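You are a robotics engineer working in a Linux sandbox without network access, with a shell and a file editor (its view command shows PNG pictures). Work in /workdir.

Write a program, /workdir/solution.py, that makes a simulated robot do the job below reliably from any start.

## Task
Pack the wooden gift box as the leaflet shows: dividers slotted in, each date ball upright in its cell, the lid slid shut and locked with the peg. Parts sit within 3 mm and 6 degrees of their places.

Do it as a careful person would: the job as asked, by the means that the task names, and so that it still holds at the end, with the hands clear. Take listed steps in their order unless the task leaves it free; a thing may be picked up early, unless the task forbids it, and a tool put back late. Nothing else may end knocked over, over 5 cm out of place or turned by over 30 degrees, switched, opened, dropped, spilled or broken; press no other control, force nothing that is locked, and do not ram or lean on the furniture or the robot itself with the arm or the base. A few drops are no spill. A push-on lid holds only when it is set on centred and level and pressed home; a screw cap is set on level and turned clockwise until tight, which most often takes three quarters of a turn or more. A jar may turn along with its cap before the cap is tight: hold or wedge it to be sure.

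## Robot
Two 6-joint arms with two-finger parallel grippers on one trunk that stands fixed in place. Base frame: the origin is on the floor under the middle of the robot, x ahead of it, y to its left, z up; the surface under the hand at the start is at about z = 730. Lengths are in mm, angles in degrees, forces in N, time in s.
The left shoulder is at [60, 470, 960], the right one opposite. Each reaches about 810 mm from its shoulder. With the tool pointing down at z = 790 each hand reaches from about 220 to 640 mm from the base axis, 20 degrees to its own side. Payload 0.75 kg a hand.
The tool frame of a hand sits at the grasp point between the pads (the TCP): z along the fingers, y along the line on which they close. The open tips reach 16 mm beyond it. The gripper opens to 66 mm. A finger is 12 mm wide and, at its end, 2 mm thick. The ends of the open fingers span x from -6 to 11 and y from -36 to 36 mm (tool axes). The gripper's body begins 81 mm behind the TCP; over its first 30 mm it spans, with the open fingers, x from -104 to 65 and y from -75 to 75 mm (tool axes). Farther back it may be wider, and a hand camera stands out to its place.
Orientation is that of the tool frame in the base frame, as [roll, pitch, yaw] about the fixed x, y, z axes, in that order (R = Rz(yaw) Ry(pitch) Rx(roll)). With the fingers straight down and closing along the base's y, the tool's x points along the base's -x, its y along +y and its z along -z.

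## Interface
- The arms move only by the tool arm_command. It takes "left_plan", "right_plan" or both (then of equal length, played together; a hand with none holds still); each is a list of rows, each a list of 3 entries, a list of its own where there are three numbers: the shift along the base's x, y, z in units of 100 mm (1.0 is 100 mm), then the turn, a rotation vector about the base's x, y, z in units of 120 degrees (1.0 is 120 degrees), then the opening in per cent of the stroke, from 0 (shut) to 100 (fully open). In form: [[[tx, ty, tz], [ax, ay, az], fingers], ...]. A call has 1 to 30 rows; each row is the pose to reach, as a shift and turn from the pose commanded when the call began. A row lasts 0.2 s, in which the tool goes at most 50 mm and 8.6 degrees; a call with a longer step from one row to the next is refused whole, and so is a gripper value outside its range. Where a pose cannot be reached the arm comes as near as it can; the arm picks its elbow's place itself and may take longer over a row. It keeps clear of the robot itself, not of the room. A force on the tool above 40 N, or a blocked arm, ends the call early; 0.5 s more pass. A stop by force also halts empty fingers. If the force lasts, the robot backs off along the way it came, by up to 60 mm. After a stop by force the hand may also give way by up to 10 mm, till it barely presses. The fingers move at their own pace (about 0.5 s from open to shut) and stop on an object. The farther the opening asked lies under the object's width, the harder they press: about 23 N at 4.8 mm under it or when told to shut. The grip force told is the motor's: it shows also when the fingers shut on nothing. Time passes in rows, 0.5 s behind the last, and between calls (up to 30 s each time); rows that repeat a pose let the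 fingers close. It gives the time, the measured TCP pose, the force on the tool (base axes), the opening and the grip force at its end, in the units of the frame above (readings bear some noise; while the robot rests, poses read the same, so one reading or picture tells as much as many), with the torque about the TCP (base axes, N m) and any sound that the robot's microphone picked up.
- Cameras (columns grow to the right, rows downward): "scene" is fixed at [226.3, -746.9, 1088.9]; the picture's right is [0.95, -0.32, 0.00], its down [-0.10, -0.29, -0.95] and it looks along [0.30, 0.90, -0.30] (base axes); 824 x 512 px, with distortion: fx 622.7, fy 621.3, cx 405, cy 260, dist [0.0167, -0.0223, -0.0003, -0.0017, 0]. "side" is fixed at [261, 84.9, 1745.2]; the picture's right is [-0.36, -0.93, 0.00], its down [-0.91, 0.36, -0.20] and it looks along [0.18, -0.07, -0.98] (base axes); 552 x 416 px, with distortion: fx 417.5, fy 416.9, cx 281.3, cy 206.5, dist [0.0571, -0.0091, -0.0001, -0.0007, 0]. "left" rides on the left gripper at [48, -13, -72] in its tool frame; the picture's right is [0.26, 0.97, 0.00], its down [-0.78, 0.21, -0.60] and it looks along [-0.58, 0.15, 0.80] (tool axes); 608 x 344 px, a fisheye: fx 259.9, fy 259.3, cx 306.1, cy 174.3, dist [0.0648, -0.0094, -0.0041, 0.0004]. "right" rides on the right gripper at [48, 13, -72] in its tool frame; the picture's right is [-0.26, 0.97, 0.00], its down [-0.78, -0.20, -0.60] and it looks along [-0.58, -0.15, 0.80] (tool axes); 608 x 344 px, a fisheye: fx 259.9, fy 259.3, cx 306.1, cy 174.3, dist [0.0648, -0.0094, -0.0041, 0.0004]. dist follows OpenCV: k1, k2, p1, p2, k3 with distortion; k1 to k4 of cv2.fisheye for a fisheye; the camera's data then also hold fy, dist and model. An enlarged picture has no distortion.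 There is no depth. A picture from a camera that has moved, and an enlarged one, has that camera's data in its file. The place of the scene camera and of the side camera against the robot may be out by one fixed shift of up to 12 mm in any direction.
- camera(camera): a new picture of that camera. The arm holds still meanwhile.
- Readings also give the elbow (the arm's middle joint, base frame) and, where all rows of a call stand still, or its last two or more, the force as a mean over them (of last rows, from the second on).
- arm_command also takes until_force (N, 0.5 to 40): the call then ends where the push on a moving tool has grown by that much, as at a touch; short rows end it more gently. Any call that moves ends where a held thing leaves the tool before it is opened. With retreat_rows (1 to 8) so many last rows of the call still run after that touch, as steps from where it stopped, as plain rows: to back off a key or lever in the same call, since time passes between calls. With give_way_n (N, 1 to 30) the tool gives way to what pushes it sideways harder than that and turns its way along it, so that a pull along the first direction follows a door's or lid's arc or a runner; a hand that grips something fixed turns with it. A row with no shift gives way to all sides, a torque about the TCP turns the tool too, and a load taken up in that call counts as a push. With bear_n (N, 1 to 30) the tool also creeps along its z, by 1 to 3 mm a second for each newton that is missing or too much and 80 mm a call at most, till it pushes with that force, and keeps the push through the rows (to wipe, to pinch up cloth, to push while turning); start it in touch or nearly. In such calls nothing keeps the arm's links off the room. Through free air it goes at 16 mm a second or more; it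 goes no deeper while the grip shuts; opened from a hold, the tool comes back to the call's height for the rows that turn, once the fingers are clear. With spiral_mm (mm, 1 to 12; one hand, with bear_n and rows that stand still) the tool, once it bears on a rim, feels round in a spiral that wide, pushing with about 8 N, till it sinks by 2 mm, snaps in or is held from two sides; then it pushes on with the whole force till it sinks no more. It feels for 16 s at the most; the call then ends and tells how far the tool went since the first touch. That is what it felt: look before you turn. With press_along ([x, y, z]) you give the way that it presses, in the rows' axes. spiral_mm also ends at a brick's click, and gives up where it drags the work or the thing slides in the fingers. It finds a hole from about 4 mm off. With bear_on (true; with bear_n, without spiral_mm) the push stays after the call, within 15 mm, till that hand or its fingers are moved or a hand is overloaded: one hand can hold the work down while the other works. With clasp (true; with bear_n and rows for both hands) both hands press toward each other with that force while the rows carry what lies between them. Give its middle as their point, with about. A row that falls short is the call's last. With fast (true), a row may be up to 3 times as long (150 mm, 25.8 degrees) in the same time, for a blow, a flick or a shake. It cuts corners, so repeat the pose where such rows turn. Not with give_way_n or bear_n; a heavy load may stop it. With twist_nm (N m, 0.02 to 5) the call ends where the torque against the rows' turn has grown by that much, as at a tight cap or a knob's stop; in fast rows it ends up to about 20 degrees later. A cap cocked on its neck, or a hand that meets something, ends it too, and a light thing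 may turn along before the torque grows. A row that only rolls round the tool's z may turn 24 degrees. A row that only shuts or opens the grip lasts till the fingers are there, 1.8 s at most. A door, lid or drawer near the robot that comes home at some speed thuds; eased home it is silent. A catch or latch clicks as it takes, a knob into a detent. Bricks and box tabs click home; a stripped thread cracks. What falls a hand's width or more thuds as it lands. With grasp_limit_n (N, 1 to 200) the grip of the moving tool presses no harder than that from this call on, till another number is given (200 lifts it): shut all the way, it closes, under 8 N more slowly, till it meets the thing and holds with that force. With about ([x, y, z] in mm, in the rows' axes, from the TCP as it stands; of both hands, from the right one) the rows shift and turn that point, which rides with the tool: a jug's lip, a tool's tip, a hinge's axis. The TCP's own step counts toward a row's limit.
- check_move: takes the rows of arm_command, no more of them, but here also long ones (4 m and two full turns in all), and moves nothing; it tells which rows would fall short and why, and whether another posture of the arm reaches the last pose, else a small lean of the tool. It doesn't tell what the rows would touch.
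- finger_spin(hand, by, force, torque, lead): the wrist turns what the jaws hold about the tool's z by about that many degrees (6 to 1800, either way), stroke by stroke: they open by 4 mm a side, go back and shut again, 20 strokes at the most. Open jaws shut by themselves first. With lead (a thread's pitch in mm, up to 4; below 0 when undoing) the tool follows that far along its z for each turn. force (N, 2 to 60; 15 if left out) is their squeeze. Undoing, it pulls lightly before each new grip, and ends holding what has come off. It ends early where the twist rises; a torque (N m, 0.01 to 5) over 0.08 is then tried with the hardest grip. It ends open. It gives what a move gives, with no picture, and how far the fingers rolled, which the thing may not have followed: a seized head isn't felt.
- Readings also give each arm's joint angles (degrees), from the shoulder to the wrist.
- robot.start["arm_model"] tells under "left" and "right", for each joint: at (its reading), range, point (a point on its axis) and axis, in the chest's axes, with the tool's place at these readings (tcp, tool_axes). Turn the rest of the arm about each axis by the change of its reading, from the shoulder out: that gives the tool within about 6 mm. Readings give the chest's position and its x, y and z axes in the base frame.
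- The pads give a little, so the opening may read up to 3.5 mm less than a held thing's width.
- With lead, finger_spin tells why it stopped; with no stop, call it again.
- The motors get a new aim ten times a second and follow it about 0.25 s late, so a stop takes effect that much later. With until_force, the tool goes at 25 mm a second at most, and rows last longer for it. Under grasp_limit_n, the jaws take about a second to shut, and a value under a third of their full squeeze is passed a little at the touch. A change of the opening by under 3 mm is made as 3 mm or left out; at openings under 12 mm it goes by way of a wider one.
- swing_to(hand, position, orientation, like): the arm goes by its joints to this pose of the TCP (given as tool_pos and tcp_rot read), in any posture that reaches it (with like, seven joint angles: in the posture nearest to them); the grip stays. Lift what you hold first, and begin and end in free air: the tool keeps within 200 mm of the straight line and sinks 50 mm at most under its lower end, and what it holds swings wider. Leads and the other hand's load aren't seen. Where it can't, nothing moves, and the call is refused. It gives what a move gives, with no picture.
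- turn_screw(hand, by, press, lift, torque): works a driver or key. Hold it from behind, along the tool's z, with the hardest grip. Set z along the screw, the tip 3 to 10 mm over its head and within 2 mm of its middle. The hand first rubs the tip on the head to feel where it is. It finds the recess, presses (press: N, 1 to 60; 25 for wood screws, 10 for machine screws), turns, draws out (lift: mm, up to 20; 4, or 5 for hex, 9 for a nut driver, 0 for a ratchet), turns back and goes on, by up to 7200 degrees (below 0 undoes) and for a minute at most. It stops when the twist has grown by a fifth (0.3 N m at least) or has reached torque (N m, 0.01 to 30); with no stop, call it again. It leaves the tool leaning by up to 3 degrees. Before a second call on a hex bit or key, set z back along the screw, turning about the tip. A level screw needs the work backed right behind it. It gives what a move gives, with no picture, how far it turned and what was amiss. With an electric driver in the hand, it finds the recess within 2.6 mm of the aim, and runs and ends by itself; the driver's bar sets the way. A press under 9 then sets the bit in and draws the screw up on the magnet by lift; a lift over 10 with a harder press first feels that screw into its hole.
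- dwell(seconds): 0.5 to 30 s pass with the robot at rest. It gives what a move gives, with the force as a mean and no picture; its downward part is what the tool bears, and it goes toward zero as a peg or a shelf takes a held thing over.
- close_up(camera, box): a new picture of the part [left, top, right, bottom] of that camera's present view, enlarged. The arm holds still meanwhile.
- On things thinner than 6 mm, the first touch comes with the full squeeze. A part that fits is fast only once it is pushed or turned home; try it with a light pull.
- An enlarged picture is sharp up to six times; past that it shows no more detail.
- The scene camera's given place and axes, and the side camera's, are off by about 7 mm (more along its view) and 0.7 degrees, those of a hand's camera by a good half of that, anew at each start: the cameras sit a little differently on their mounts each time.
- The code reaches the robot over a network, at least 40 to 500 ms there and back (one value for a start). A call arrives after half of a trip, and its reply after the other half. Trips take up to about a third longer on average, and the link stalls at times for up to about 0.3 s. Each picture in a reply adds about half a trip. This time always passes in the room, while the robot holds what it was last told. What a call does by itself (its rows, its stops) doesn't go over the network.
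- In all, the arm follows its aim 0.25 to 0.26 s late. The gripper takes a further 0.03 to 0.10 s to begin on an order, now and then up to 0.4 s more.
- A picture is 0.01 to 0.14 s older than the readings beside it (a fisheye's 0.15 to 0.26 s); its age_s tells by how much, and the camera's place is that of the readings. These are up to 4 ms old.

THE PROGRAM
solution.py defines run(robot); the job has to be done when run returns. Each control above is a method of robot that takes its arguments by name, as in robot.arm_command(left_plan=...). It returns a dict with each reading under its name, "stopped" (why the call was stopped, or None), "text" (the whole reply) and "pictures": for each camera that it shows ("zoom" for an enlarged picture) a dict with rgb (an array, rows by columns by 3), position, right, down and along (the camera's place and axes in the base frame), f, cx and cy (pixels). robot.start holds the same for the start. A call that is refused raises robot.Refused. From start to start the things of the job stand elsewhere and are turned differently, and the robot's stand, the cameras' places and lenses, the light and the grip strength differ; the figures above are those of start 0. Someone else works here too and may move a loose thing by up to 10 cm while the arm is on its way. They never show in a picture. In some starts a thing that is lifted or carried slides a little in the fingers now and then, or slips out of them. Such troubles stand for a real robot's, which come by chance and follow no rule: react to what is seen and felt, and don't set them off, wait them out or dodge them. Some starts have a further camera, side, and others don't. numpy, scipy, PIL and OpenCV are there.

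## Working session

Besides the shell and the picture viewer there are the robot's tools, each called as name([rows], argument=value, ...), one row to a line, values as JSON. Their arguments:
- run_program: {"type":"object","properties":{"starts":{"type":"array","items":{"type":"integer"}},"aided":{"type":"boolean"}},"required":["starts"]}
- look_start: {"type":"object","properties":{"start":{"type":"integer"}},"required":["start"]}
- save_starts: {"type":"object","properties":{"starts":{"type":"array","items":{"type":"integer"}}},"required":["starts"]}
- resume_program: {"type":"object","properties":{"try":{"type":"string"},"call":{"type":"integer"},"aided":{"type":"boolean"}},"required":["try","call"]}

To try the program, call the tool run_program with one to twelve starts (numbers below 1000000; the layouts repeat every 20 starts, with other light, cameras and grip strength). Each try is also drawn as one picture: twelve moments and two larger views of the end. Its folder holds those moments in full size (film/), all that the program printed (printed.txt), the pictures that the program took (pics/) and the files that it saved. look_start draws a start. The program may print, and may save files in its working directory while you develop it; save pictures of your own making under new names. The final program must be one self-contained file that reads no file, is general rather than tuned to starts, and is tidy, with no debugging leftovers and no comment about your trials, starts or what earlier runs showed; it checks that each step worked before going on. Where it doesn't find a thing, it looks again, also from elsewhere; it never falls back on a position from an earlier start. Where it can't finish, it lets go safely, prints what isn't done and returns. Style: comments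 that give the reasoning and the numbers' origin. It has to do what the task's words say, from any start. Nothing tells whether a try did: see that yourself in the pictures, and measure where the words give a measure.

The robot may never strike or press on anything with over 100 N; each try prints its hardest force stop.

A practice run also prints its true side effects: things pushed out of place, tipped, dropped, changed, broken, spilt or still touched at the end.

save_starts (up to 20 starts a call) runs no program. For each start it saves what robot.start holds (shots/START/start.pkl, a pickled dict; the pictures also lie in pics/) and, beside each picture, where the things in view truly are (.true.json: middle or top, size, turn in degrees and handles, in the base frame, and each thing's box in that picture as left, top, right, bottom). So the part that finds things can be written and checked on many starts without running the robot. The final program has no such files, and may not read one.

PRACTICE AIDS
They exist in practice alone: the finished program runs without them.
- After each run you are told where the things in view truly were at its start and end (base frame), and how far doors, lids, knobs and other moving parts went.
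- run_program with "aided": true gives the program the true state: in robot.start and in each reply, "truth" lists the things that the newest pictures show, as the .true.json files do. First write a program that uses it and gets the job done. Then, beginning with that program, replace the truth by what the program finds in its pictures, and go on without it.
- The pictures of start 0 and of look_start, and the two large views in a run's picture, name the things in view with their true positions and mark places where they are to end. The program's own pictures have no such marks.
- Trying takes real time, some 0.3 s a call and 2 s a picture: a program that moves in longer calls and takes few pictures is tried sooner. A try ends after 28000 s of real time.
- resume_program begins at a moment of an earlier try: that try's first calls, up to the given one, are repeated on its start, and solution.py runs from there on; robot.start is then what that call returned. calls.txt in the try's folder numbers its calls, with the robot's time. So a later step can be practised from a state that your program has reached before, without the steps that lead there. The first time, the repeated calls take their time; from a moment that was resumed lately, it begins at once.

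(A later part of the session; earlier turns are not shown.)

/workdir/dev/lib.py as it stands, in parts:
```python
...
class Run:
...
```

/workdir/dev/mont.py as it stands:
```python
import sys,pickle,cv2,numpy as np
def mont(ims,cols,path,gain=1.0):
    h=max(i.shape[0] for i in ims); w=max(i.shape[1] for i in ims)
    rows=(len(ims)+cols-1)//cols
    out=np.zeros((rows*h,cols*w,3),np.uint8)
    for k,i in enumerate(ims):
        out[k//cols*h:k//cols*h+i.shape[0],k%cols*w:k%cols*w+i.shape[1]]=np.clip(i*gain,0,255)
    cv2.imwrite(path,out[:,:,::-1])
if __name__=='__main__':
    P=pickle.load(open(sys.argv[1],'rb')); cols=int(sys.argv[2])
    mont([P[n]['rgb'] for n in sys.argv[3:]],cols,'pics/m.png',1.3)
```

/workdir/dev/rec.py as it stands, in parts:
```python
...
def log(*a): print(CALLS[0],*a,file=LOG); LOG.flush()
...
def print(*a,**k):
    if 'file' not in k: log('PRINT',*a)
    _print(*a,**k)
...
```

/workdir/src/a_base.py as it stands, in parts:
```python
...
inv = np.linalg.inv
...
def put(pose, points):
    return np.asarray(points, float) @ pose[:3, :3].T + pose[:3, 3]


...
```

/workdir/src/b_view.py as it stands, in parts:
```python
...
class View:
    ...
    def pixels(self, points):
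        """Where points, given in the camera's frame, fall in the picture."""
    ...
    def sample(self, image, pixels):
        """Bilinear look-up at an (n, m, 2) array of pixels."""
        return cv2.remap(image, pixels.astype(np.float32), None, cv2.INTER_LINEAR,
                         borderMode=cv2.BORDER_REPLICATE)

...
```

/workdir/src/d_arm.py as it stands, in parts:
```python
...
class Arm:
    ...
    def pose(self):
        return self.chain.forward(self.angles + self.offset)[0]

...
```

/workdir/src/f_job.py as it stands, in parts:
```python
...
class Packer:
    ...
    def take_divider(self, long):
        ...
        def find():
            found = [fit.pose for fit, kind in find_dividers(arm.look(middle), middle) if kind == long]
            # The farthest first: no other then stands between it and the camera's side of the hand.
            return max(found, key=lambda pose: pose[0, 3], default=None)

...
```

```bash
cd /workdir && sed -n 290,550p src/f_job.py
```

```text
        yaw, tilt, roll = self.plan_ball(arm, cell, place)
        self.take(arm, shape, place @ turn(z=bearing(arm, place) - yaw), ball_grip(yaw, tilt, roll),
                  [6, 6, 4, 0.1, 0.1, 0.1], 52, (29, 36), squeeze=4)
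        arm.rise(58)
        view = arm.look(put(arm.pose, (10, 0, 10)))
        arm.held = inv(arm.pose) @ view.locate(shape, arm.pose @ arm.held, [2, 2, 1, 0.1, 0.1, 0.1])

    def set_ball_down(self, arm, cell):
        """From just over the floor: centre the ball, let go, and check before the fingers leave."""
        shape = arm.load

        def look(ball):
            view = arm.look(put(arm.pose, (10, 0, 16)))
            self.see_box(view, 1.5, [(shape, ball)])
            return view

        for last in (False, False, True):
            for _ in range(3):
                now = self.see_load(arm, look(arm.pose @ arm.held), [1.5, 1.5, 0.7, 0.1, 0.1, 0.1], self.around())
                error = gap(self.box @ cell @ shift(z=2), now)[:3]
                if norm(error[:2]) < 0.9 and abs(error[2]) < 1.5:
                    break
                arm.settle(shift(*error) @ arm.pose, 0.3, 1.5, 1)
            arm.release(39)
            fit = look(now).fit(shape, self.box @ cell, [1.5, 1.5, 0.1, 0.1, 0.1, 0.1], self.around(), 0.5)
            if last or not shape.shown_by(fit) or norm(gap(self.box @ cell, fit.pose)[:2]) < 1.3:
                break
            arm.grip(0, grasp_limit_n=4)
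            if arm.opening < 27:
                arm.grip(39)
                break
            arm.load, arm.held = shape, inv(arm.pose) @ fit.pose
        return inv(self.box) @ fit.pose

    def add_ball(self, flavour, row, column):
        arm = self.right
        cell = shift(2 * SLOT_X * row, 2 * SLOT_Y * column, FLOOR_Z)
        if not arm.load:
            self.take_ball(flavour, cell)
        shape = arm.load
        arm.carry(self.box @ cell @ shift(z=62))
        arm.carry(self.box @ cell @ shift(z=40), pace=12)
        view = arm.look(put(arm.pose, (10, 0, 16)))
        self.see_box(view, 3, [(shape, arm.pose @ arm.held)])
        arm.held = inv(arm.pose) @ self.see_load(arm, view, [1.5, 1.5, 0.7, 0.1, 0.1, 0.1], self.around())
        arm.carry(self.box @ cell @ shift(z=12), pace=8)
        arm.settle(self.box @ cell @ shift(z=12) @ inv(arm.held), 0.6, 2)
        arm.carry(self.box @ cell @ shift(z=2), pace=5, free=False)
        self.balls[row, column] = shape, self.set_ball_down(arm, cell)
        arm.rise(75)

    def check_balls(self):
        """Measure all balls from above, where their height doesn't matter."""
        self.right.move(PARK["right"])
        arm = self.left
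        arm.asked = STROKE
        errors = {}
        for column in (1, 0, -1):
            arm.move(self.box @ aim(0, 59 * column + 25, 125, -90, 10))
            view = arm.look(put(self.box, (0, 59 * column, 20)))
            self.see_box(view, 2)
            for row in (-1, 0, 1):
                shape, at = self.balls.pop((row, column))
                at = inv(self.box) @ view.fit(shape, self.box @ at, [1.5, 1.5, 0.1, 0.1, 0.1, 0.1], self.around()).pose
                self.balls[row, column] = shape, at
                errors[row, column] = at[:2, 3] - (2 * SLOT_X * row, 2 * SLOT_Y * column)
        return errors

    # -------- lid and peg

    def take_lid(self):
        arm = self.left

        def find():
            fit = find_lid(arm.look(), (540, 300), 753.0)
            return fit.pose if LID.shown_by(fit) and fit.count > 200 else None

        spots = aim(510, 370, 910, -90), aim(560, 400, 920, -90), aim(450, 330, 930, -45)
        place = upright(self.search(arm, "lid", spots, find))
        grip = aim(0, BAR_Y, PANE_TOP + 2.5) @ shift(-4, 0, -16)
        self.take(arm, LID, place, grip, [3, 3, 2, 0.6, 0.6, 1], 30, (10, 16))
        arm.rise(45)
        arm.held = inv(arm.pose) @ arm.look().locate(LID, arm.pose @ arm.held, [2, 2, 2, 2, 1, 1])

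    def close_lid(self):
        arm, helper = self.arms
        if not arm.load:
            self.take_lid()
        mine = self.box
        helper.asked = STROKE
        helper.move(self.box @ aim(0, -10, 130, 90, 25))

        def goal(out, height, dip=0.0):
            """The lid that far out of the box, its nose that high and dipped by dip degrees."""
            return shift(0, NOSE_Y + out, SILL_Z + height) @ turn(x=dip) @ shift(0, -NOSE_Y, -SILL_Z)

        def measure(doubt):
            """The lid's pose in the box's frame, from the other hand's camera."""
            nonlocal mine
            guess = inv(mine) @ arm.pose @ arm.held
            view = helper.look(put(self.box, (0, 100, 46)), 260)
            self.see_box(view, 2, [(LID, self.box @ guess)])
            doubt = doubt * np.array([1, 1, 1, 0.5, 0.3, 0.3])
            now = inv(self.box) @ view.locate(LID, self.box @ guess, doubt, self.around())
            mine = arm.pose @ arm.held @ inv(now)
            return now

        arm.carry(mine @ goal(215, 15), pace=20)
        measure(4)
        for out, height, dip, within in ((194, 7, 1.5, 0.6), (194, -1, 1.5, 0.7), (170, 0, 1, 3),
                                         (130, 0.3, 0, 3), (70, 0.3, 0, 3)):
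            want = goal(out, height, dip)
            arm.carry(mine @ want, pace=6, free=height > 2)
            for _ in range(10):
                now = measure(1.5)
                nose = put(now, (0, NOSE_Y, SILL_Z)) - put(want, (0, NOSE_Y, SILL_Z))
                if abs(nose[0]) < within and abs(nose[1]) < 3 and nose[2] < 2.2 and abs(heading(now)) < within:
                    break
                arm.settle(mine @ want @ inv(arm.held), 0.2, 1.5, 1)
            else:
                raise Trouble("the lid doesn't enter its grooves")
        helper.move(self.box @ aim(0, -125, 110, 90, 10))
        helper.move(self.box @ aim(0, -112, 40, 90, 10), pace=15)
        arm.release(24)
        arm.carry(mine @ goal(-9, 1.5), pace=6, free=False)
        arm.move(shift(y=3) @ arm.pose, free=False)
        arm.rise(50)
        arm.asked = STROKE
        arm.move(PARK["left"])
        helper.move(shift(y=-10) @ helper.pose, shift(y=-10, z=90) @ helper.pose)
        helper.move(self.box @ aim(0, -50, 150, 90, 15))
        # The felt no longer shows under the lid.
        self.blocks = [(*block[:3], ANY if block[3] == FELT else block[3]) for block in self.blocks]
        self.build([])
        view = helper.look(put(self.box, (0, 0, 46)), 300)
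        self.see_box(view, 5, [(LID, self.box)])
        lid = inv(self.box) @ view.locate(LID, self.box, [1, 4, 1, 0.3, 0.3, 0.3], self.around())
        if lid[1, 3] > 2:
            raise Trouble("the lid isn't shut")
        self.build(lid_blocks(WALNUT))
        self.shut = True

    def take_peg(self):
        arm, standing = self.right, peg_shape(12)

        def find():
            found = find_round(arm.look(), standing, 32, 8, (400, -260), 170, self.around())
            return found[0].pose if found else None

        spots = aim(370, -300, 890, 10), aim(420, -250, 880, 10), aim(330, -340, 880, 30)
        place = self.search(arm, "peg", spots, find)
        hole = self.box @ HOLE
        grips = [aim(0, 0, 35, bearing(arm, hole), tilt) @ shift(-4, 0, -12) for tilt in range(15, 36, 3)]
        grips = [grip for grip in grips if arm.reaches(hole @ grip)]
        if not grips:
            raise Trouble("the peg's hole is out of reach")
        place = place @ turn(z=bearing(arm, place) - bearing(arm, hole))
        self.take(arm, standing, place, grips[0], [3, 3, 1.5, 0.5, 0.5, 0.1], 34, (10, 16))
        arm.load = peg_shape(0)
        arm.rise(70)
        view = arm.look(put(arm.pose @ arm.held, (0, 0, 20)), 160)
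        arm.held = inv(arm.pose) @ view.locate(arm.load, arm.pose @ arm.held, [1.5, 1.5, 1.5, 2, 2, 0.1])

    def lock(self):
        arm = self.right
        if not arm.load:
            self.take_peg()
        shape, hole = arm.load, HOLE
        lid = upright(self.box)

        def look(peg):
            nonlocal lid
            view = arm.look(put(lid @ hole, (10, -15, 0)))
            lid = view.locate(LID, upright(lid), [2, 2, 2, 0.2, 0.2, 0.5], self.around()[1:] + [(shape, peg)])
            return view

        def measure():
            """The peg's tip in the hole's frame."""
            view = look(arm.pose @ arm.held)
            return put(inv(lid @ hole), self.see_load(arm, view, [0.7, 0.7, 0.5, 1, 1, 0.1], [(self.box_shape, lid)])[:3, 3])

        arm.carry(lid @ hole @ shift(z=32))
        arm.carry(lid @ hole @ shift(z=18), pace=8)
        view = look(arm.pose @ arm.held)
        bore = Round("peg's hole", [[(-0.9, 3), (-0.8, 3)]], COCOA, WALNUT)
        hole = inv(lid) @ view.locate(bore, lid @ hole, [1.5, 1.5, 0.1, 0.1, 0.1, 0.1], [(shape, arm.pose @ arm.held)])
        for _ in range(4):
            arm.carry(lid @ hole @ shift(z=7), pace=6)
            for _ in range(6):
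                tip = measure()
                if norm(tip[:2]) < 0.6 and 2.5 < tip[2] < 9:
                    break
                arm.settle(shift(*(lid[:3, :3] @ ((0, 0, 6) - tip))) @ arm.pose, 0.2, 3, 1)
            arm.move(shift(z=-8 - tip[2]) @ arm.pose, pace=3, free=False)
            if measure()[2] < -4:
                break
        else:
            raise Trouble("the peg doesn't enter the lid's hole")
        arm.move(shift(*(-2 * lid[:3, 1])) @ arm.pose, free=False)
        arm.release(24)
        arm.rise(30)
        seat = lid @ hole @ shift(z=-PEG_NECK)
        view = look(seat)
        peg = view.locate(peg_shape(PEG_NECK), seat, [0.3, 0.3, 6, 0.5, 0.5, 0.1], [(self.box_shape, lid)])
        arm.rise(40)
        if peg[2, 3] > seat[2, 3] + 3:
            raise Trouble("the peg isn't home")

    # -------- trouble

    def get_clear(self):
        """Take both hands up and aside; one that no longer holds anything opens first."""
        for arm in self.arms:
            if arm.load and arm.opening < 0.8:
                arm.load = None
            if not arm.load and arm.asked < arm.opening + 4:
                arm.grip(min(arm.opening + 8, STROKE))
            if arm.pose[2, 3] < 860:
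                arm.rise(865 - arm.pose[2, 3])
        for arm in self.arms:
            arm.swing(PARK[arm.side])

    def let_go(self):
        """Give up safely: what a hand still holds goes back to where it was taken."""
        self.get_clear()
        for arm in self.arms:
            if arm.load:
                arm.carry(shift(z=60) @ arm.source)
                arm.carry(shift(z=1) @ arm.source, pace=8, free=False)
                arm.release(arm.opening + 12)
        self.get_clear()

    def persist(self, what, step):
        """Do a step. After trouble: get clear, find the box again, fetch it if it has moved, retry."""
        for attempt in range(5):
            try:
                if attempt:
                    self.get_clear()
                if attempt and self.home is not None:
                    self.find_box_again()
                    self.fetch_box()
                    self.get_clear()
                step()
                return True
            except (Trouble, self.robot.Refused) as trouble:
                print(f"Trouble with {what}: {trouble}.")
        return False

    def steps(self):
        """The leaflet's steps in its order, between fetching the box and putting it back."""
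        steps = [("finding the box", self.calibrate), ("fetching the box", self.fetch_box)]
        for long, side in ((True, 1), (True, -1), (False, -1), (False, 1)):
            steps.append((f"a {divider_shape(long).name}", partial(self.add_divider, long, side)))
        steps.append(("making room", self.finish_dividers))
        for flavour, cells in CELLS.items():
            steps += [(f"a {NAMES[flavour]}", partial(self.add_ball, flavour, *cell)) for cell in cells]
        return steps + [("checking the balls", self.check_balls), ("the lid", self.close_lid),
                        ("the peg", self.lock), ("putting the box back", self.return_box)]
```

View /workdir/start0/pics/000_scene.png

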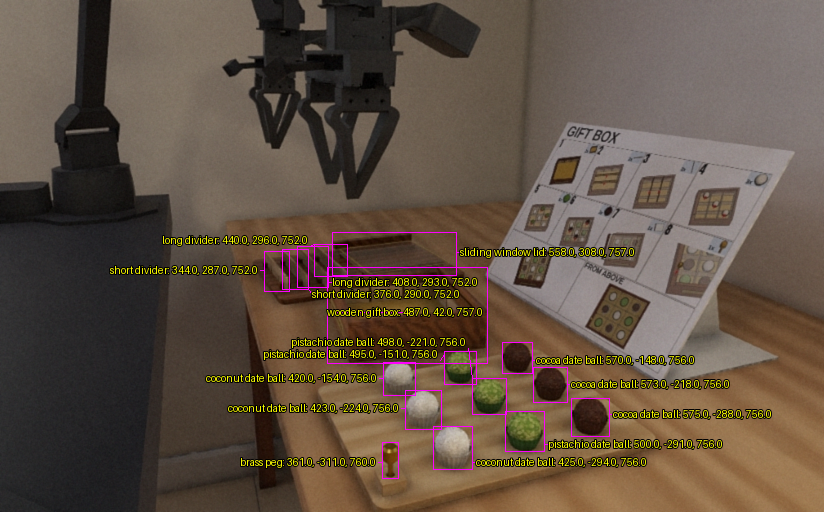

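```bash
cd /workdir && ls runs | tail -12 && ls runs/019_start5* && grep -n -A200 "STEP 17" runs/019_start5*/log.txt | cut -c1-170 | head -90
```

```text
012_start3
013_start3
014_start3
015_start3
016_start3
017_start3
018_start3
018_start5
019_start0
019_start3
019_start5
019_start9
calls.txt
film
film.png
index.json
log.txt
out.pkl
pics
printed.txt
solution.py
650:470 STEP 17 the lid t=786
651-471   move l move<search [510. 370. 910.] by 396.7 miss [3.7 0.2 1. ] F [ 9.3 -2.6  1.8]
652-472 #310 find_lid<find lid 0.51 339 [ 0.1  1.1 -0.5  1.3  0.1  0.4] @ [571.6 298.1 703.5]
653-473   move l move<take [574.8 396.1 816. ] by 115.9 miss [ 1.9 -0.8  0.3] F [-5.2  1.2  0.3]
654-474 #311 take<take_lid lid 0.86 160 [-3.  -0.   2.3  0.3 -0.1 -0.2] @ [568.6 298.  705.8]
655-475   move l move<take [572.  395.7 773.8] by 42.8 miss [-0.2  0.3  1.6] F [ 0.6 -0.2  1.1]
656-476   move l move<settle [572.  395.7 773.8] by 1.7 miss [ 0.6 -0.2 -0. ] F [ 6.5 -1.9 -0.1]
657-477 #312 take<take_lid lid 0.79 38 [ 0.  -0.1  0.1  0.   0.   0.2] @ [568.6 297.9 705.9]
658-477 PRINT Trouble with the lid: the lid isn't seen where it should be.
659-478 grip left 37.8 -> 37.8 0.0
660-479   move l move<rise [573. 396. 865.] by 92.1 miss [-0.1  0.2 -4.9] F [ 4.8  0.1 -0.5]
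661-480 grip right 46.7 -> 46.7 0.0
662-483   move l move<search [400. 138. 910.] by 203.8 miss [ 0.  -2.5 -0.8] F [-1.2  1.3 -1.4]
663-484 #313 find<search box 0.88 2046 [-0.3  0.   0.3 -0.2  0.3 -0.2] @ [378.   33.1 730.6]
664-485 grip left 66.0 -> 65.9 0.1
665-486 grip right 54.7 -> 54.7 0.1
666-489   move l move<search [510. 370. 910.] by 86.2 miss [-2.2  3.5  5.6] F [-4.2  0.4 -0.2]
667-490 #314 find_lid<find lid 0.49 313 [-0.5  2.8  1.1  0.9  0.1  0.2] @ [571.  299.8 705.1]
668-491   move l move<take [574.6 397.8 817.6] by 121.0 miss [ 1.5 -1.  -1.5] F [-3.8  0.5 -2.4]
669-492 #315 take<take_lid lid 0.89 163 [-3.3 -1.9  1.9  0.2 -0.1  0. ] @ [567.7 297.9 707. ]
670-493   move l move<take [571.2 395.6 774.9] by 41.5 miss [-0.4 -1.6  0.2] F [-6.2 -0.5 -0.5]
671-494   move l settle<take [571.2 395.6 775.1] by 1.7 miss [-0.1 -1.3  0.1] F [ 1.4 -0.4 -0.4]
672-495   move l settle<take [571.2 395.6 775.2] by 1.3 miss [0.1 1.3 0.1] F [0.6 0.2 0.4]
673-496   move l settle<take [571.1 395.6 775.3] by 1.3 miss [ 0.3  0.9 -0. ] F [-4.8  0.3  0. ]
674-497   move l settle<take [571.2 395.6 775.3] by 0.9 miss [ 0.3 -0.7  0.2] F [-6.3  1.4  0.2]
675-498 #316 take<take_lid lid 1.00 59 [-0.  -0.   0.1  0.   0.  -0. ] @ [567.6 297.9 707.2]
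676-499 grip left 0 -> 13.4 32.4
677-500   move l move<rise [571.5 395.  820.6] by 45.0 miss [-1.1  0.7 -3. ] F [11.1 -0.7 -3.6]
678-501 #317 take_lid<close_lid lid 0.82 27 [0.  0.4 0.6 0.4 0.1 0. ] @ [566.  299.2 749.4]
679-501 PRINT Trouble with the lid: the lid isn't seen where it should be.
680-502   move l move<rise [570.4 395.7 865. ] by 47.4 miss [-1.1  0.2 -4.4] F [-4.4  0.8 -5.4]
681-503 grip right 62.7 -> 62.7 0.0
682-506   move r move<search [400. -82. 910.] by 195.4 miss [-1.7 -1.   0.5] F [-0.5 -0.4 -2. ]
683-507 #318 find<search box 0.90 2152 [ 1.8 -1.6 -0.4  0.5 -0.3  0.2] @ [379.8  31.5 730.2]
684-508 grip right 66.0 -> 65.6 0.1
685-511   move r move<close_lid [379.5  21.3 860.2] by 299.3 miss [-3.2 -1.5 -2. ] F [ 1.6  2.3 -1.4]
686-512   move l move<carry [374.3 343.8 813.8] by 109.6 miss [ 1.7 -0.6  2.4] F [-0.2  1.  -3.3]
687-513 #319 measure<close_lid box 0.88 1326 [-2.9  0.6 -0.7  0.1  0.  -0. ] @ [377.   32.1 729.5]
688-513 #320 measure<close_lid lid 0.79 473 [ 4.7  1.1 -9.4  3.7  0.5  0. ] @ [377.  247.5 738. ]
689-514   move l move<carry [369.6 325.4 815. ] by 18.9 miss [ 1.1 -0.8  3.5] F [ 2.2 -1.4 -2.6]
690-515 #321 measure<close_lid box 0.89 1345 [-0.2 -0.  -0.3  0.1  0.   0. ] @ [376.8  32.  729.2]
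691-515 #322 measure<close_lid lid 0.81 420 [ 0.2 -0.1  1.   0.  -0.1  0. ] @ [372.7 225.7 743.7]
692-516   move l move<settle [369.6 325.4 814. ] by 4.8 miss [ 1.5 -0.4  0.9] F [-0.3  0.4 -3.4]
693-517 #323 measure<close_lid box 0.90 1360 [-0.1 -0.1 -0.2  0.  -0.   0. ] @ [376.6  31.9 729. ]
694-517 #324 measure<close_lid lid 0.80 415 [ 0.1 -0.3  0.2 -0.   0.1  0. ] @ [372.  226.2 739.8]
695-518   move l settle<close_lid [369.5 325.6 814.8] by 1.7 miss [ 1.2 -0.6  0.1] F [ 3.2 -0.9 -4.7]
696-519 #325 measure<close_lid box 0.89 1338 [-0.1 -0.  -0.2 -0.   0.   0. ] @ [376.5  31.9 728.8]
697-519 #326 measure<close_lid lid 0.79 410 [-0.2  0.3 -0.2  0.1 -0.  -0.1] @ [372.1 226.4 739.4]
698-520   move l settle<close_lid [369.5 325.5 815. ] by 1.2 miss [-1.6  1.2  0.1] F [ 2.  -0.2 -3. ]
699-521 #327 measure<close_lid box 0.89 1344 [-0.1  0.  -0.2  0.   0.   0. ] @ [376.4  31.9 728.6]
700-521 #328 measure<close_lid lid 0.80 402 [-0.  -0.2 -0.3 -0.1 -0.   0. ] @ [367.6 228.5 738.4]
701-522   move l settle<close_lid [369.6 325.7 815.1] by 2.0 miss [-0.3 -0.3 -0. ] F [ 1.6 -0.4 -1.4]
702-523 #329 measure<close_lid box 0.90 1365 [-0.1 -0.1 -0.1 -0.   0.   0. ] @ [376.3  31.9 728.5]
703-523 #330 measure<close_lid lid 0.80 411 [ 0.   1.   0.2 -0.1 -0.1  0. ] @ [370.5 227.9 738.5]
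704-524   move l settle<close_lid [369.8 324.6 815.2] by 1.0 miss [-0.2  0.4  0.1] F [ 1.4 -0.7 -1.4]
705-525 #331 measure<close_lid box 0.89 1362 [-0.1 -0.  -0.2 -0.   0.   0. ] @ [376.2  31.9 728.2]
706-525 #332 measure<close_lid lid 0.80 406 [ 0.2  0.  -0.  -0.  -0.1  0.1] @ [369.4 227.3 738.7]
707-526   move l settle<close_lid [369.9 324.5 815.2] by 0.5 miss [-0.1  0.3  0.1] F [-2.8  0.7 -3.7]
708-527 #333 measure<close_lid box 0.90 1365 [-0.1 -0.  -0.1 -0.1  0.   0. ] @ [376.   31.8 728.1]
709-527 #334 measure<close_lid lid 0.81 407 [-0.2  0.   0.1  0.   0.1 -0.1] @ [369.6 227.1 738.6]
710-528   move l settle<close_lid [369.9 324.5 815.4] by 0.3 miss [0.3 0.3 0.3] F [ 1.9 -0.7 -3.1]
711-529 #335 measure<close_lid box 0.90 1375 [-0.1 -0.  -0.1 -0.1  0.   0. ] @ [375.9  31.8 728. ]
712-529 #336 measure<close_lid lid 0.80 409 [ 0.1  0.4 -0.3  0.1 -0.   0. ] @ [370.9 227.5 738.6]
713-530   move l move<settle [369.8 324.2 814.1] by 1.7 miss [ 0.1  0.1 -0.2] F [ 3.  -0.5 -3.9]
714-531 #337 measure<close_lid box 0.90 1376 [-0.1 -0.  -0.1 -0.1  0.   0. ] @ [375.9  31.8 727.8]
715-531 #338 measure<close_lid lid 0.78 393 [-0.2 -1.6  0.2  0.1  0.2  0. ] @ [370.3 225.2 737.2]
716-532   move l settle<close_lid [369.7 325.9 813.9] by 1.6 miss [ 0.3 -0.2  0.3] F [ 1.4 -0.2 -2. ]
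717-533 #339 measure<close_lid box 0.89 1363 [-0.1  0.  -0.1 -0.1  0.1  0. ] @ [375.8  31.8 727.7]
718-533 #340 measure<close_lid lid 0.81 408 [-0.1 -0.  -0.3 -0.  -0.  -0.1] @ [369.4 226.9 736.8]
719-534   move l move<carry [369.9 325.4 806.1] by 8.1 miss [ 0.4 -0.6 -0.1] F [ 1.8 -1.3 -2.2]
720-535 #341 measure<close_lid box 0.88 1330 [-0.   0.2 -0.3  0.   0.2  0.1] @ [375.7  31.9 727.4]
721-535 #342 measure<close_lid lid 0.81 411 [ 0.1  0.3  0.5 -0.4 -0.  -0. ] @ [369.5 226.5 729.6]
722-536   move l move<carry [370.5 300.9 807. ] by 23.9 miss [-0.5  1.1 -0.3] F [ 0.5  0.1 -3.6]
723-537 #343 measure<close_lid box 0.88 1342 [-0.1  0.  -0.1  0.   0.2  0. ] @ [375.6  31.9 727.3]
724-537 #344 measure<close_lid lid 0.74 345 [ 0.1 -0.2  0.7  0.1 -0.3 -0. ] @ [369.4 203.6 729.5]
725-538   move l move<carry [372.  261.6 805.4] by 40.5 miss [ 0.1 -0.2 -0.1] F [ 2.5 -1.  -2.9]
726-539 #345 measure<close_lid box 0.89 1328 [-0.1 -0.1 -0.1 -0.   0.2 -0. ] @ [375.6  31.9 727.2]
727-539 #346 measure<close_lid lid 0.90 396 [-0.  -1.   1.7  0.1  0.2  0.1] @ [371.  160.7 728.8]
728-540   move l move<carry [373.6 202.7 807.2] by 58.7 miss [-0.   1.9 -2.3] F [-5.1  4.3 -4.7]
729-541 #347 measure<close_lid box 0.88 1331 [ 0.2 -1.   0.  -0.   0.2 -0.2] @ [375.8  30.9 727.2]
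730-541 #348 measure<close_lid lid 0.72 373 [-0.7  2.3  3.1  0.7 -0.7 -0.1] @ [372.8 105.5 728. ]
731-542   move l move<settle [375.2 201.1 803. ] by 4.4 miss [ 0.6 -0.6  0. ] F [-4.8  2.3 -1.7]
732-543 #349 measure<close_lid box 0.88 1331 [ 0.1 -0.1 -0.3 -0.1  0.2 -0. ] @ [375.9  30.8 727. ]
733-543 #350 measure<close_lid lid 0.69 344 [-0.1 -0.4 -0.  -0.2  0.2 -0.1] @ [373.9  99.9 726.9]
734-544   move r move<close_lid [379.9 -94.  837.1] by 115.8 miss [ 2.1 -0.4  2. ] F [-1.1 -1.6  0.5]
735-545   move r move<close_lid [379.3 -81.1 767.1] by 73.3 miss [ 0.8  0.9 -1.5] F [ 2.3  3.4 -2.9]
736-546 grip left 24 -> 24.3 0.1
737-547   move l move<carry [377.4 122.7 810.2] by 78.0 miss [-0.4  1.  -0.6] F [-6.1  5.4 -2. ]
738-548   move l move<close_lid [377.1 126.6 809.7] by 3.0 miss [ 0.2 -0.  -1.4] F [ 3.9 -4.4 -1.7]
739-549   move l move<rise [377.3 126.6 858.3] by 50.0 miss [-0.7  0.5  0.5] F [ 4.  -3.8  0.3]
```

```bash
cd /workdir && grep -A200 "STEP 17" runs/019_start5*/log.txt | cut -c1-170 | sed -n 91,112p; grep -h "BALLS" runs/019_start5*/log.txt | tail -2;  grep -h "BALLS" runs/019_start0*/log.txt | tail -2; cat runs/019_start5/printed.txt | head -20; cat shots/5/pics/000_scene.true.json | head -c 1200
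```

```text
550   move l move<close_lid [420. 350. 920.] by 235.2 miss [1.2 0.2 0.5] F [ 2.  -0.5 -0.9]
551   move r move<close_lid [380.  -90.2 855.6] by 90.6 miss [-0.4 -1.1 -0. ] F [ 0.8  0.9 -1.3]
552   move r move<close_lid [377.8 -19.  877. ] by 75.4 miss [-1.2  0.3 -2.2] F [-1.7 -2.7 -3. ]
553 #351 close_lid<<module> box 0.97 1461 [ 3.1  0.5  2.8  0.3 -0.1 -0.2] @ [379.   31.4 729.8]
553 #352 close_lid<<module> lid 0.35 187 [-0.4 -1.2 -0.2 -0.1 -0.   0.2] @ [378.6  30.2 729.6]
553 #353 close_lid<<module> lid 0.66 392 [-0.6 31.1 -0.   0.1  0.2  0.4] @ [377.5  62.5 730. ]
553 PRINT Trouble with the lid: the lid isn't shut.
554 grip left 66.0 -> 65.9 0.0
555 grip right 66.0 -> 65.6 0.1
558   move l move<search [400. 138. 910.] by 203.4 miss [-2.5  1.7  0.7] F [-5.9  5.  -1.5]
559 #354 find<search box 0.75 1305 [ 0.3  4.1  4.1  0.3  0.2 -0.1] @ [379.2  35.5 733.9]
560 grip left 66.0 -> 65.9 0.0
561 grip right 66.0 -> 65.6 0.0
564   move l move<search [510. 370. 910.] by 86.2 miss [ 1.   0.2 -1.3] F [ 3.1  0.3 -0.1]
565 #355 find_lid<find lid 0.01 6 [ 2.  -0.  -0.4 -0.   0.  -0.2] @ [504.5 310.6 703.6]
566   move l move<search [560. 400. 920.] by 58.5 miss [ 1.4  1.2 -0.9] F [ 3.6 -0.4 -0.6]
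567 #356 find_lid<find lid 0.00 0 [ 0.  0.  0.  0. -0.  0.] @ [537. 315. 704.]
568   move l move<search [450. 330. 930.] by 132.7 miss [ 0.4 -1.6  0. ] F [-1.1 -0.2 -2.7]
569 #357 find_lid<find lid 0.00 0 [-0.  0. -0. -0. -0.  0.] @ [501.  307.5 704. ]
569 PRINT Trouble with the lid: no lid is to be seen.
570 grip left 66.0 -> 65.9 0.1
571 grip right 66.0 -> 65.6 0.0
463 BALLS {(1, 1): [-0.2, 0.7], (0, 0): [0.8, 0.4], (-1, -1): [0.1, -0.1], (-1, 1): [-0.9, 0.6], (0, -1): [-0.6, 0.1], (1, 0): [0.0, 0.6], (1, -1): [-0.3, 1.1], (-1, 0): [-0.0, 0.8], (0, 1): [-0.2, -0.1]}
470 BALLS {(-1, 1): [-1.3, 1.7], (0, 1): [0.9, 1.0], (1, 1): [1.1, 1.6], (-1, 0): [0.7, 1.0], (0, 0): [1.2, 0.1], (1, 0): [0.5, -0.8], (-1, -1): [1.3, -0.3], (0, -1): [0.1, 1.1], (1, -1): [0.2, 0.6]}
497 BALLS {(1, 1): [0.9, -0.5], (0, 0): [0.7, -0.6], (-1, -1): [-0.6, 0.6], (-1, 1): [-0.8, -1.2], (0, -1): [-0.9, 0.1], (1, 0): [-0.3, 0.5], (1, -1): [-0.7, -1.1], (-1, 0): [-0.6, -0.4], (0, 1): [0.4, 0.0]}
504 BALLS {(-1, 1): [-1.9, -0.3], (0, 1): [1.6, 1.6], (1, 1): [1.4, 0.5], (-1, 0): [0.1, -0.2], (0, 0): [1.6, 0.1], (1, 0): [0.9, -0.7], (-1, -1): [-0.2, 0.8], (0, -1): [-0.4, 1.2], (1, -1): [0.4, -1.4]}
Trouble with a coconut ball: the right arm doesn't reach [ 432. -295.  768.].
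Trouble with the lid: the lid isn't seen where it should be.
Trouble with the lid: the lid isn't seen where it should be.
Trouble with the lid: the lid isn't shut.
Trouble with the lid: no lid is to be seen.
Trouble with the lid: no lid is to be seen.
Not done from 17 the lid
{"time_s": 0.0, "things": [{"name": "wooden gift box", "centre": [537.0, 49.0, 757.0], "size": [205.0, 182.0, 55.0], "yaw": -80.0, "tilt": 0, "foot_top_z": [730.0, 785.0], "box": [348, 270, 543, 366]}, {"name": "long divider", "centre": [411.0, 308.0, 752.0], "size": [181.0, 3.0, 24.0], "yaw": -88.0, "tilt": 0, "foot_top_z": [740.0, 764.0], "box": [305, 256, 327, 297]}, {"name": "short divider", "centre": [347.0, 306.0, 752.0], "size": [163.0, 3.0, 24.0], "yaw": -88.0, "tilt": 0, "foot_top_z": [740.0, 764.0], "box": [269, 260, 285, 299]}, {"name": "long divider", "centre": [443.0, 309.0, 752.0], "size": [181.0, 3.0, 24.0], "yaw": -88.0, "tilt": 0, "foot_top_z": [740.0, 764.0], "box": [323, 254, 348, 295]}, {"name": "short divider", "centre": [379.0, 307.0, 752.0], "size": [163.0, 3.0, 24.0], "yaw": -88.0, "tilt": 0, "foot_top_z": [740.0, 764.0], "box": [287, 258, 306, 297]}, {"name": "coconut date ball", "centre": [445.0, -146.0, 756.0], "size": [35.0, 35.0, 33.0], "yaw": -93.0, "tilt": 0, "foot_top_z": [740.0, 773.0], "box": [401, 361, 436, 397]}, {"name": "coconut date ball", "centre": [442.0, -216.0, 756.0], "size": [35.0, 35.0, 33.0], "yaw": -93.0, "tilt": 0, "foot_top_z": [740
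```

View /workdir/runs/019_start5/film.png

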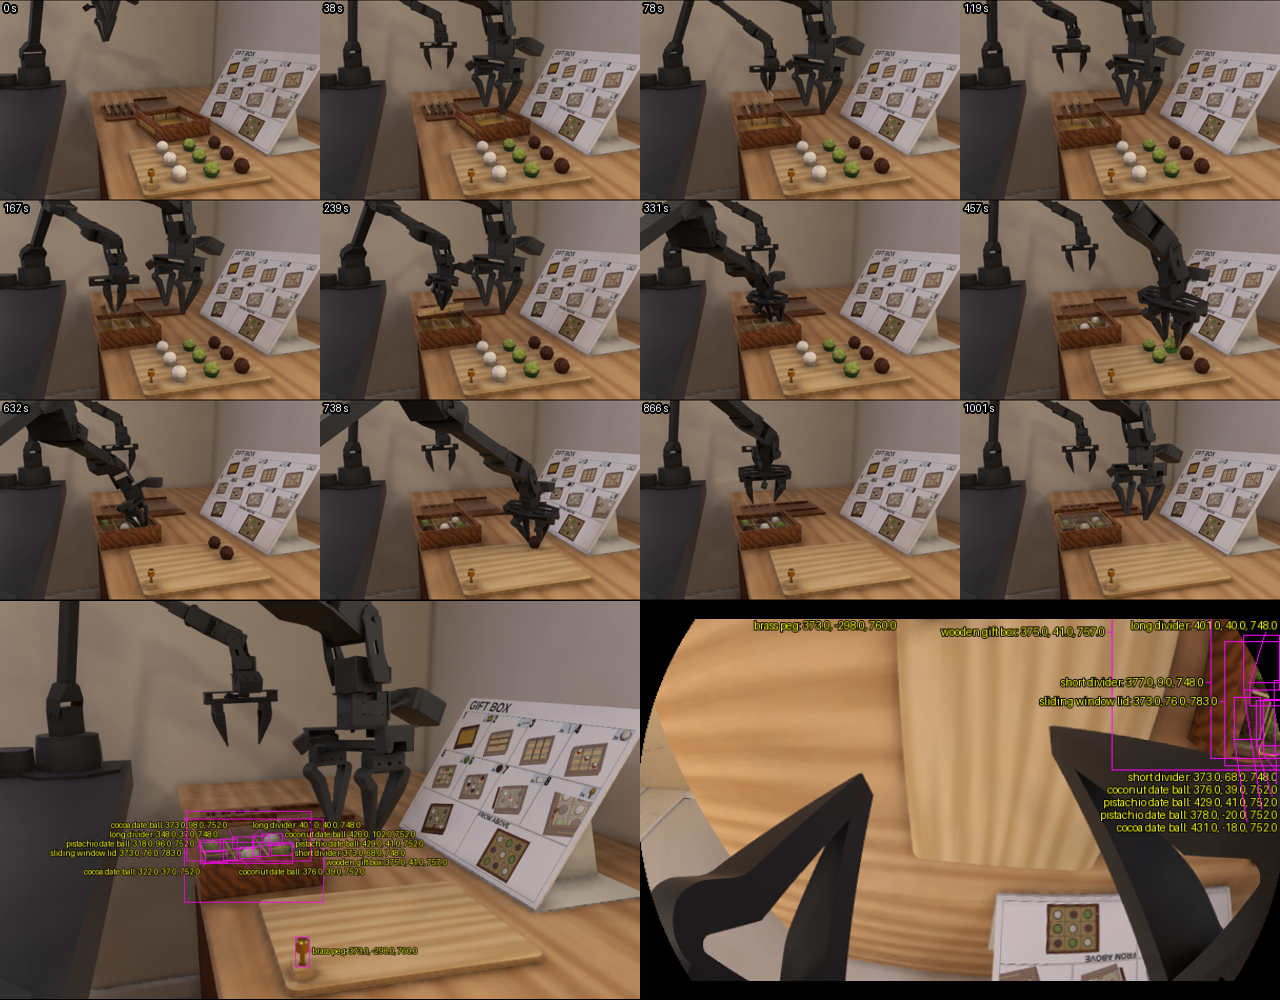

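```bash
cd /workdir && cat > dev/a17.py <<'EOF'
from lib import *
for name in ('019_start3','019_start5','019_start0','019_start9'):
    R=Run(name); out=[]
    for k,d in enumerate(R.fits):
        if d['by'].startswith('find_dividers') and d['doubt'][0]==2 and d['share']>0.55:
            v=R[k]; pose=v.fitted
            ticks=np.arange(-75.,76); lines=np.stack(np.meshgrid(ticks,[0,-10,10],[23.5]),-1)[:,:,0]
            px=v.pixels(put(inv(v.pose)@pose,lines)); c=np.log(v.sample(v.colour,px)); st=np.median(c[0]-(c[1]+c[2])/2,0)
            out.append('#%d x%.0f s%.2f n%d g%.2f h%.2f'%(k,pose[0,3],d['share'],d['count'],st[1],2*st[1]-st[0]-st[2]))
    print(name,' | '.join(out))
EOF
python3 dev/a17.py
```

```text
019_start3 #16 x415 s0.96 n206 g1.16 h0.34 | #18 x447 s0.92 n208 g1.14 h0.23 | #20 x383 s1.00 n98 g1.18 h0.29 | #22 x351 s0.98 n94 g1.04 h0.31 | #47 x414 s0.98 n210 g1.06 h0.30 | #49 x350 s0.98 n94 g1.01 h0.31 | #51 x383 s1.00 n98 g1.18 h0.31 | #74 x382 s1.00 n98 g1.08 h0.28 | #76 x350 s0.98 n94 g1.01 h0.29 | #109 x350 s0.97 n94 g0.99 h0.33
019_start5 #12 x421 s0.96 n206 g1.16 h0.32 | #14 x453 s0.93 n209 g1.16 h0.22 | #16 x389 s1.00 n98 g1.22 h0.24 | #18 x356 s0.98 n95 g1.06 h0.34 | #39 x420 s0.94 n203 g1.08 h0.30 | #41 x389 s1.00 n98 g1.21 h0.24 | #43 x356 s0.97 n94 g1.05 h0.33 | #72 x356 s0.98 n95 g1.06 h0.34 | #74 x389 s1.00 n98 g1.15 h0.24 | #91 x356 s0.98 n94 g1.03 h0.31
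019_start0 #12 x407 s1.00 n103 g1.15 h0.37 | #14 x439 s0.94 n205 g1.12 h0.25 | #16 x375 s1.00 n99 g1.19 h0.30 | #18 x343 s0.93 n164 g1.00 h0.29 | #41 x406 s0.99 n103 g1.09 h0.34 | #43 x374 s1.00 n97 g1.21 h0.33 | #45 x342 s0.92 n165 g1.03 h0.30 | #47 x479 s0.70 n143 g0.72 h0.50 | #64 x374 s1.00 n97 g1.10 h0.25 | #66 x342 s0.91 n165 g1.00 h0.30 | #68 x479 s0.67 n130 g0.76 h0.54 | #77 x374 s1.00 n97 g1.12 h0.28 | #79 x342 s0.91 n168 g1.01 h0.28 | #83 x487 s0.79 n118 g0.70 h0.52 | #90 x374 s1.00 n100 g1.11 h0.26 | #92 x342 s0.93 n164 g1.01 h0.30 | #111 x344 s0.95 n159 g0.98 h0.29
019_start9 #12 x398 s1.00 n122 g1.16 h0.30 | #14 x430 s0.93 n208 g1.14 h0.23 | #16 x366 s0.99 n178 g1.23 h0.27 | #18 x334 s0.91 n154 g1.14 h0.25 | #33 x398 s1.00 n107 g1.05 h0.27 | #35 x366 s0.99 n178 g1.23 h0.28 | #37 x334 s0.94 n144 g1.13 h0.24 | #39 x471 s0.77 n157 g0.69 h0.49 | #62 x366 s0.99 n178 g1.16 h0.27 | #64 x334 s0.93 n136 g1.15 h0.24 | #66 x470 s0.75 n153 g0.68 h0.49 | #77 x366 s0.99 n178 g1.15 h0.28 | #79 x334 s0.91 n139 g1.16 h0.27 | #81 x470 s0.75 n153 g0.66 h0.48 | #92 x367 s0.99 n178 g1.14 h0.28 | #94 x335 s0.92 n145 g1.16 h0.25 | #96 x471 s0.76 n155 g0.70 h0.50 | #105 x366 s0.99 n178 g1.15 h0.26 | #107 x335 s0.93 n147 g1.16 h0.26 | #109 x470 s0.75 n154 g0.69 h0.48 | #122 x366 s1.00 n180 g1.16 h0.30 | #124 x334 s0.96 n177 g1.14 h0.30 | #153 x337 s0.92 n95 g1.09 h0.26
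```

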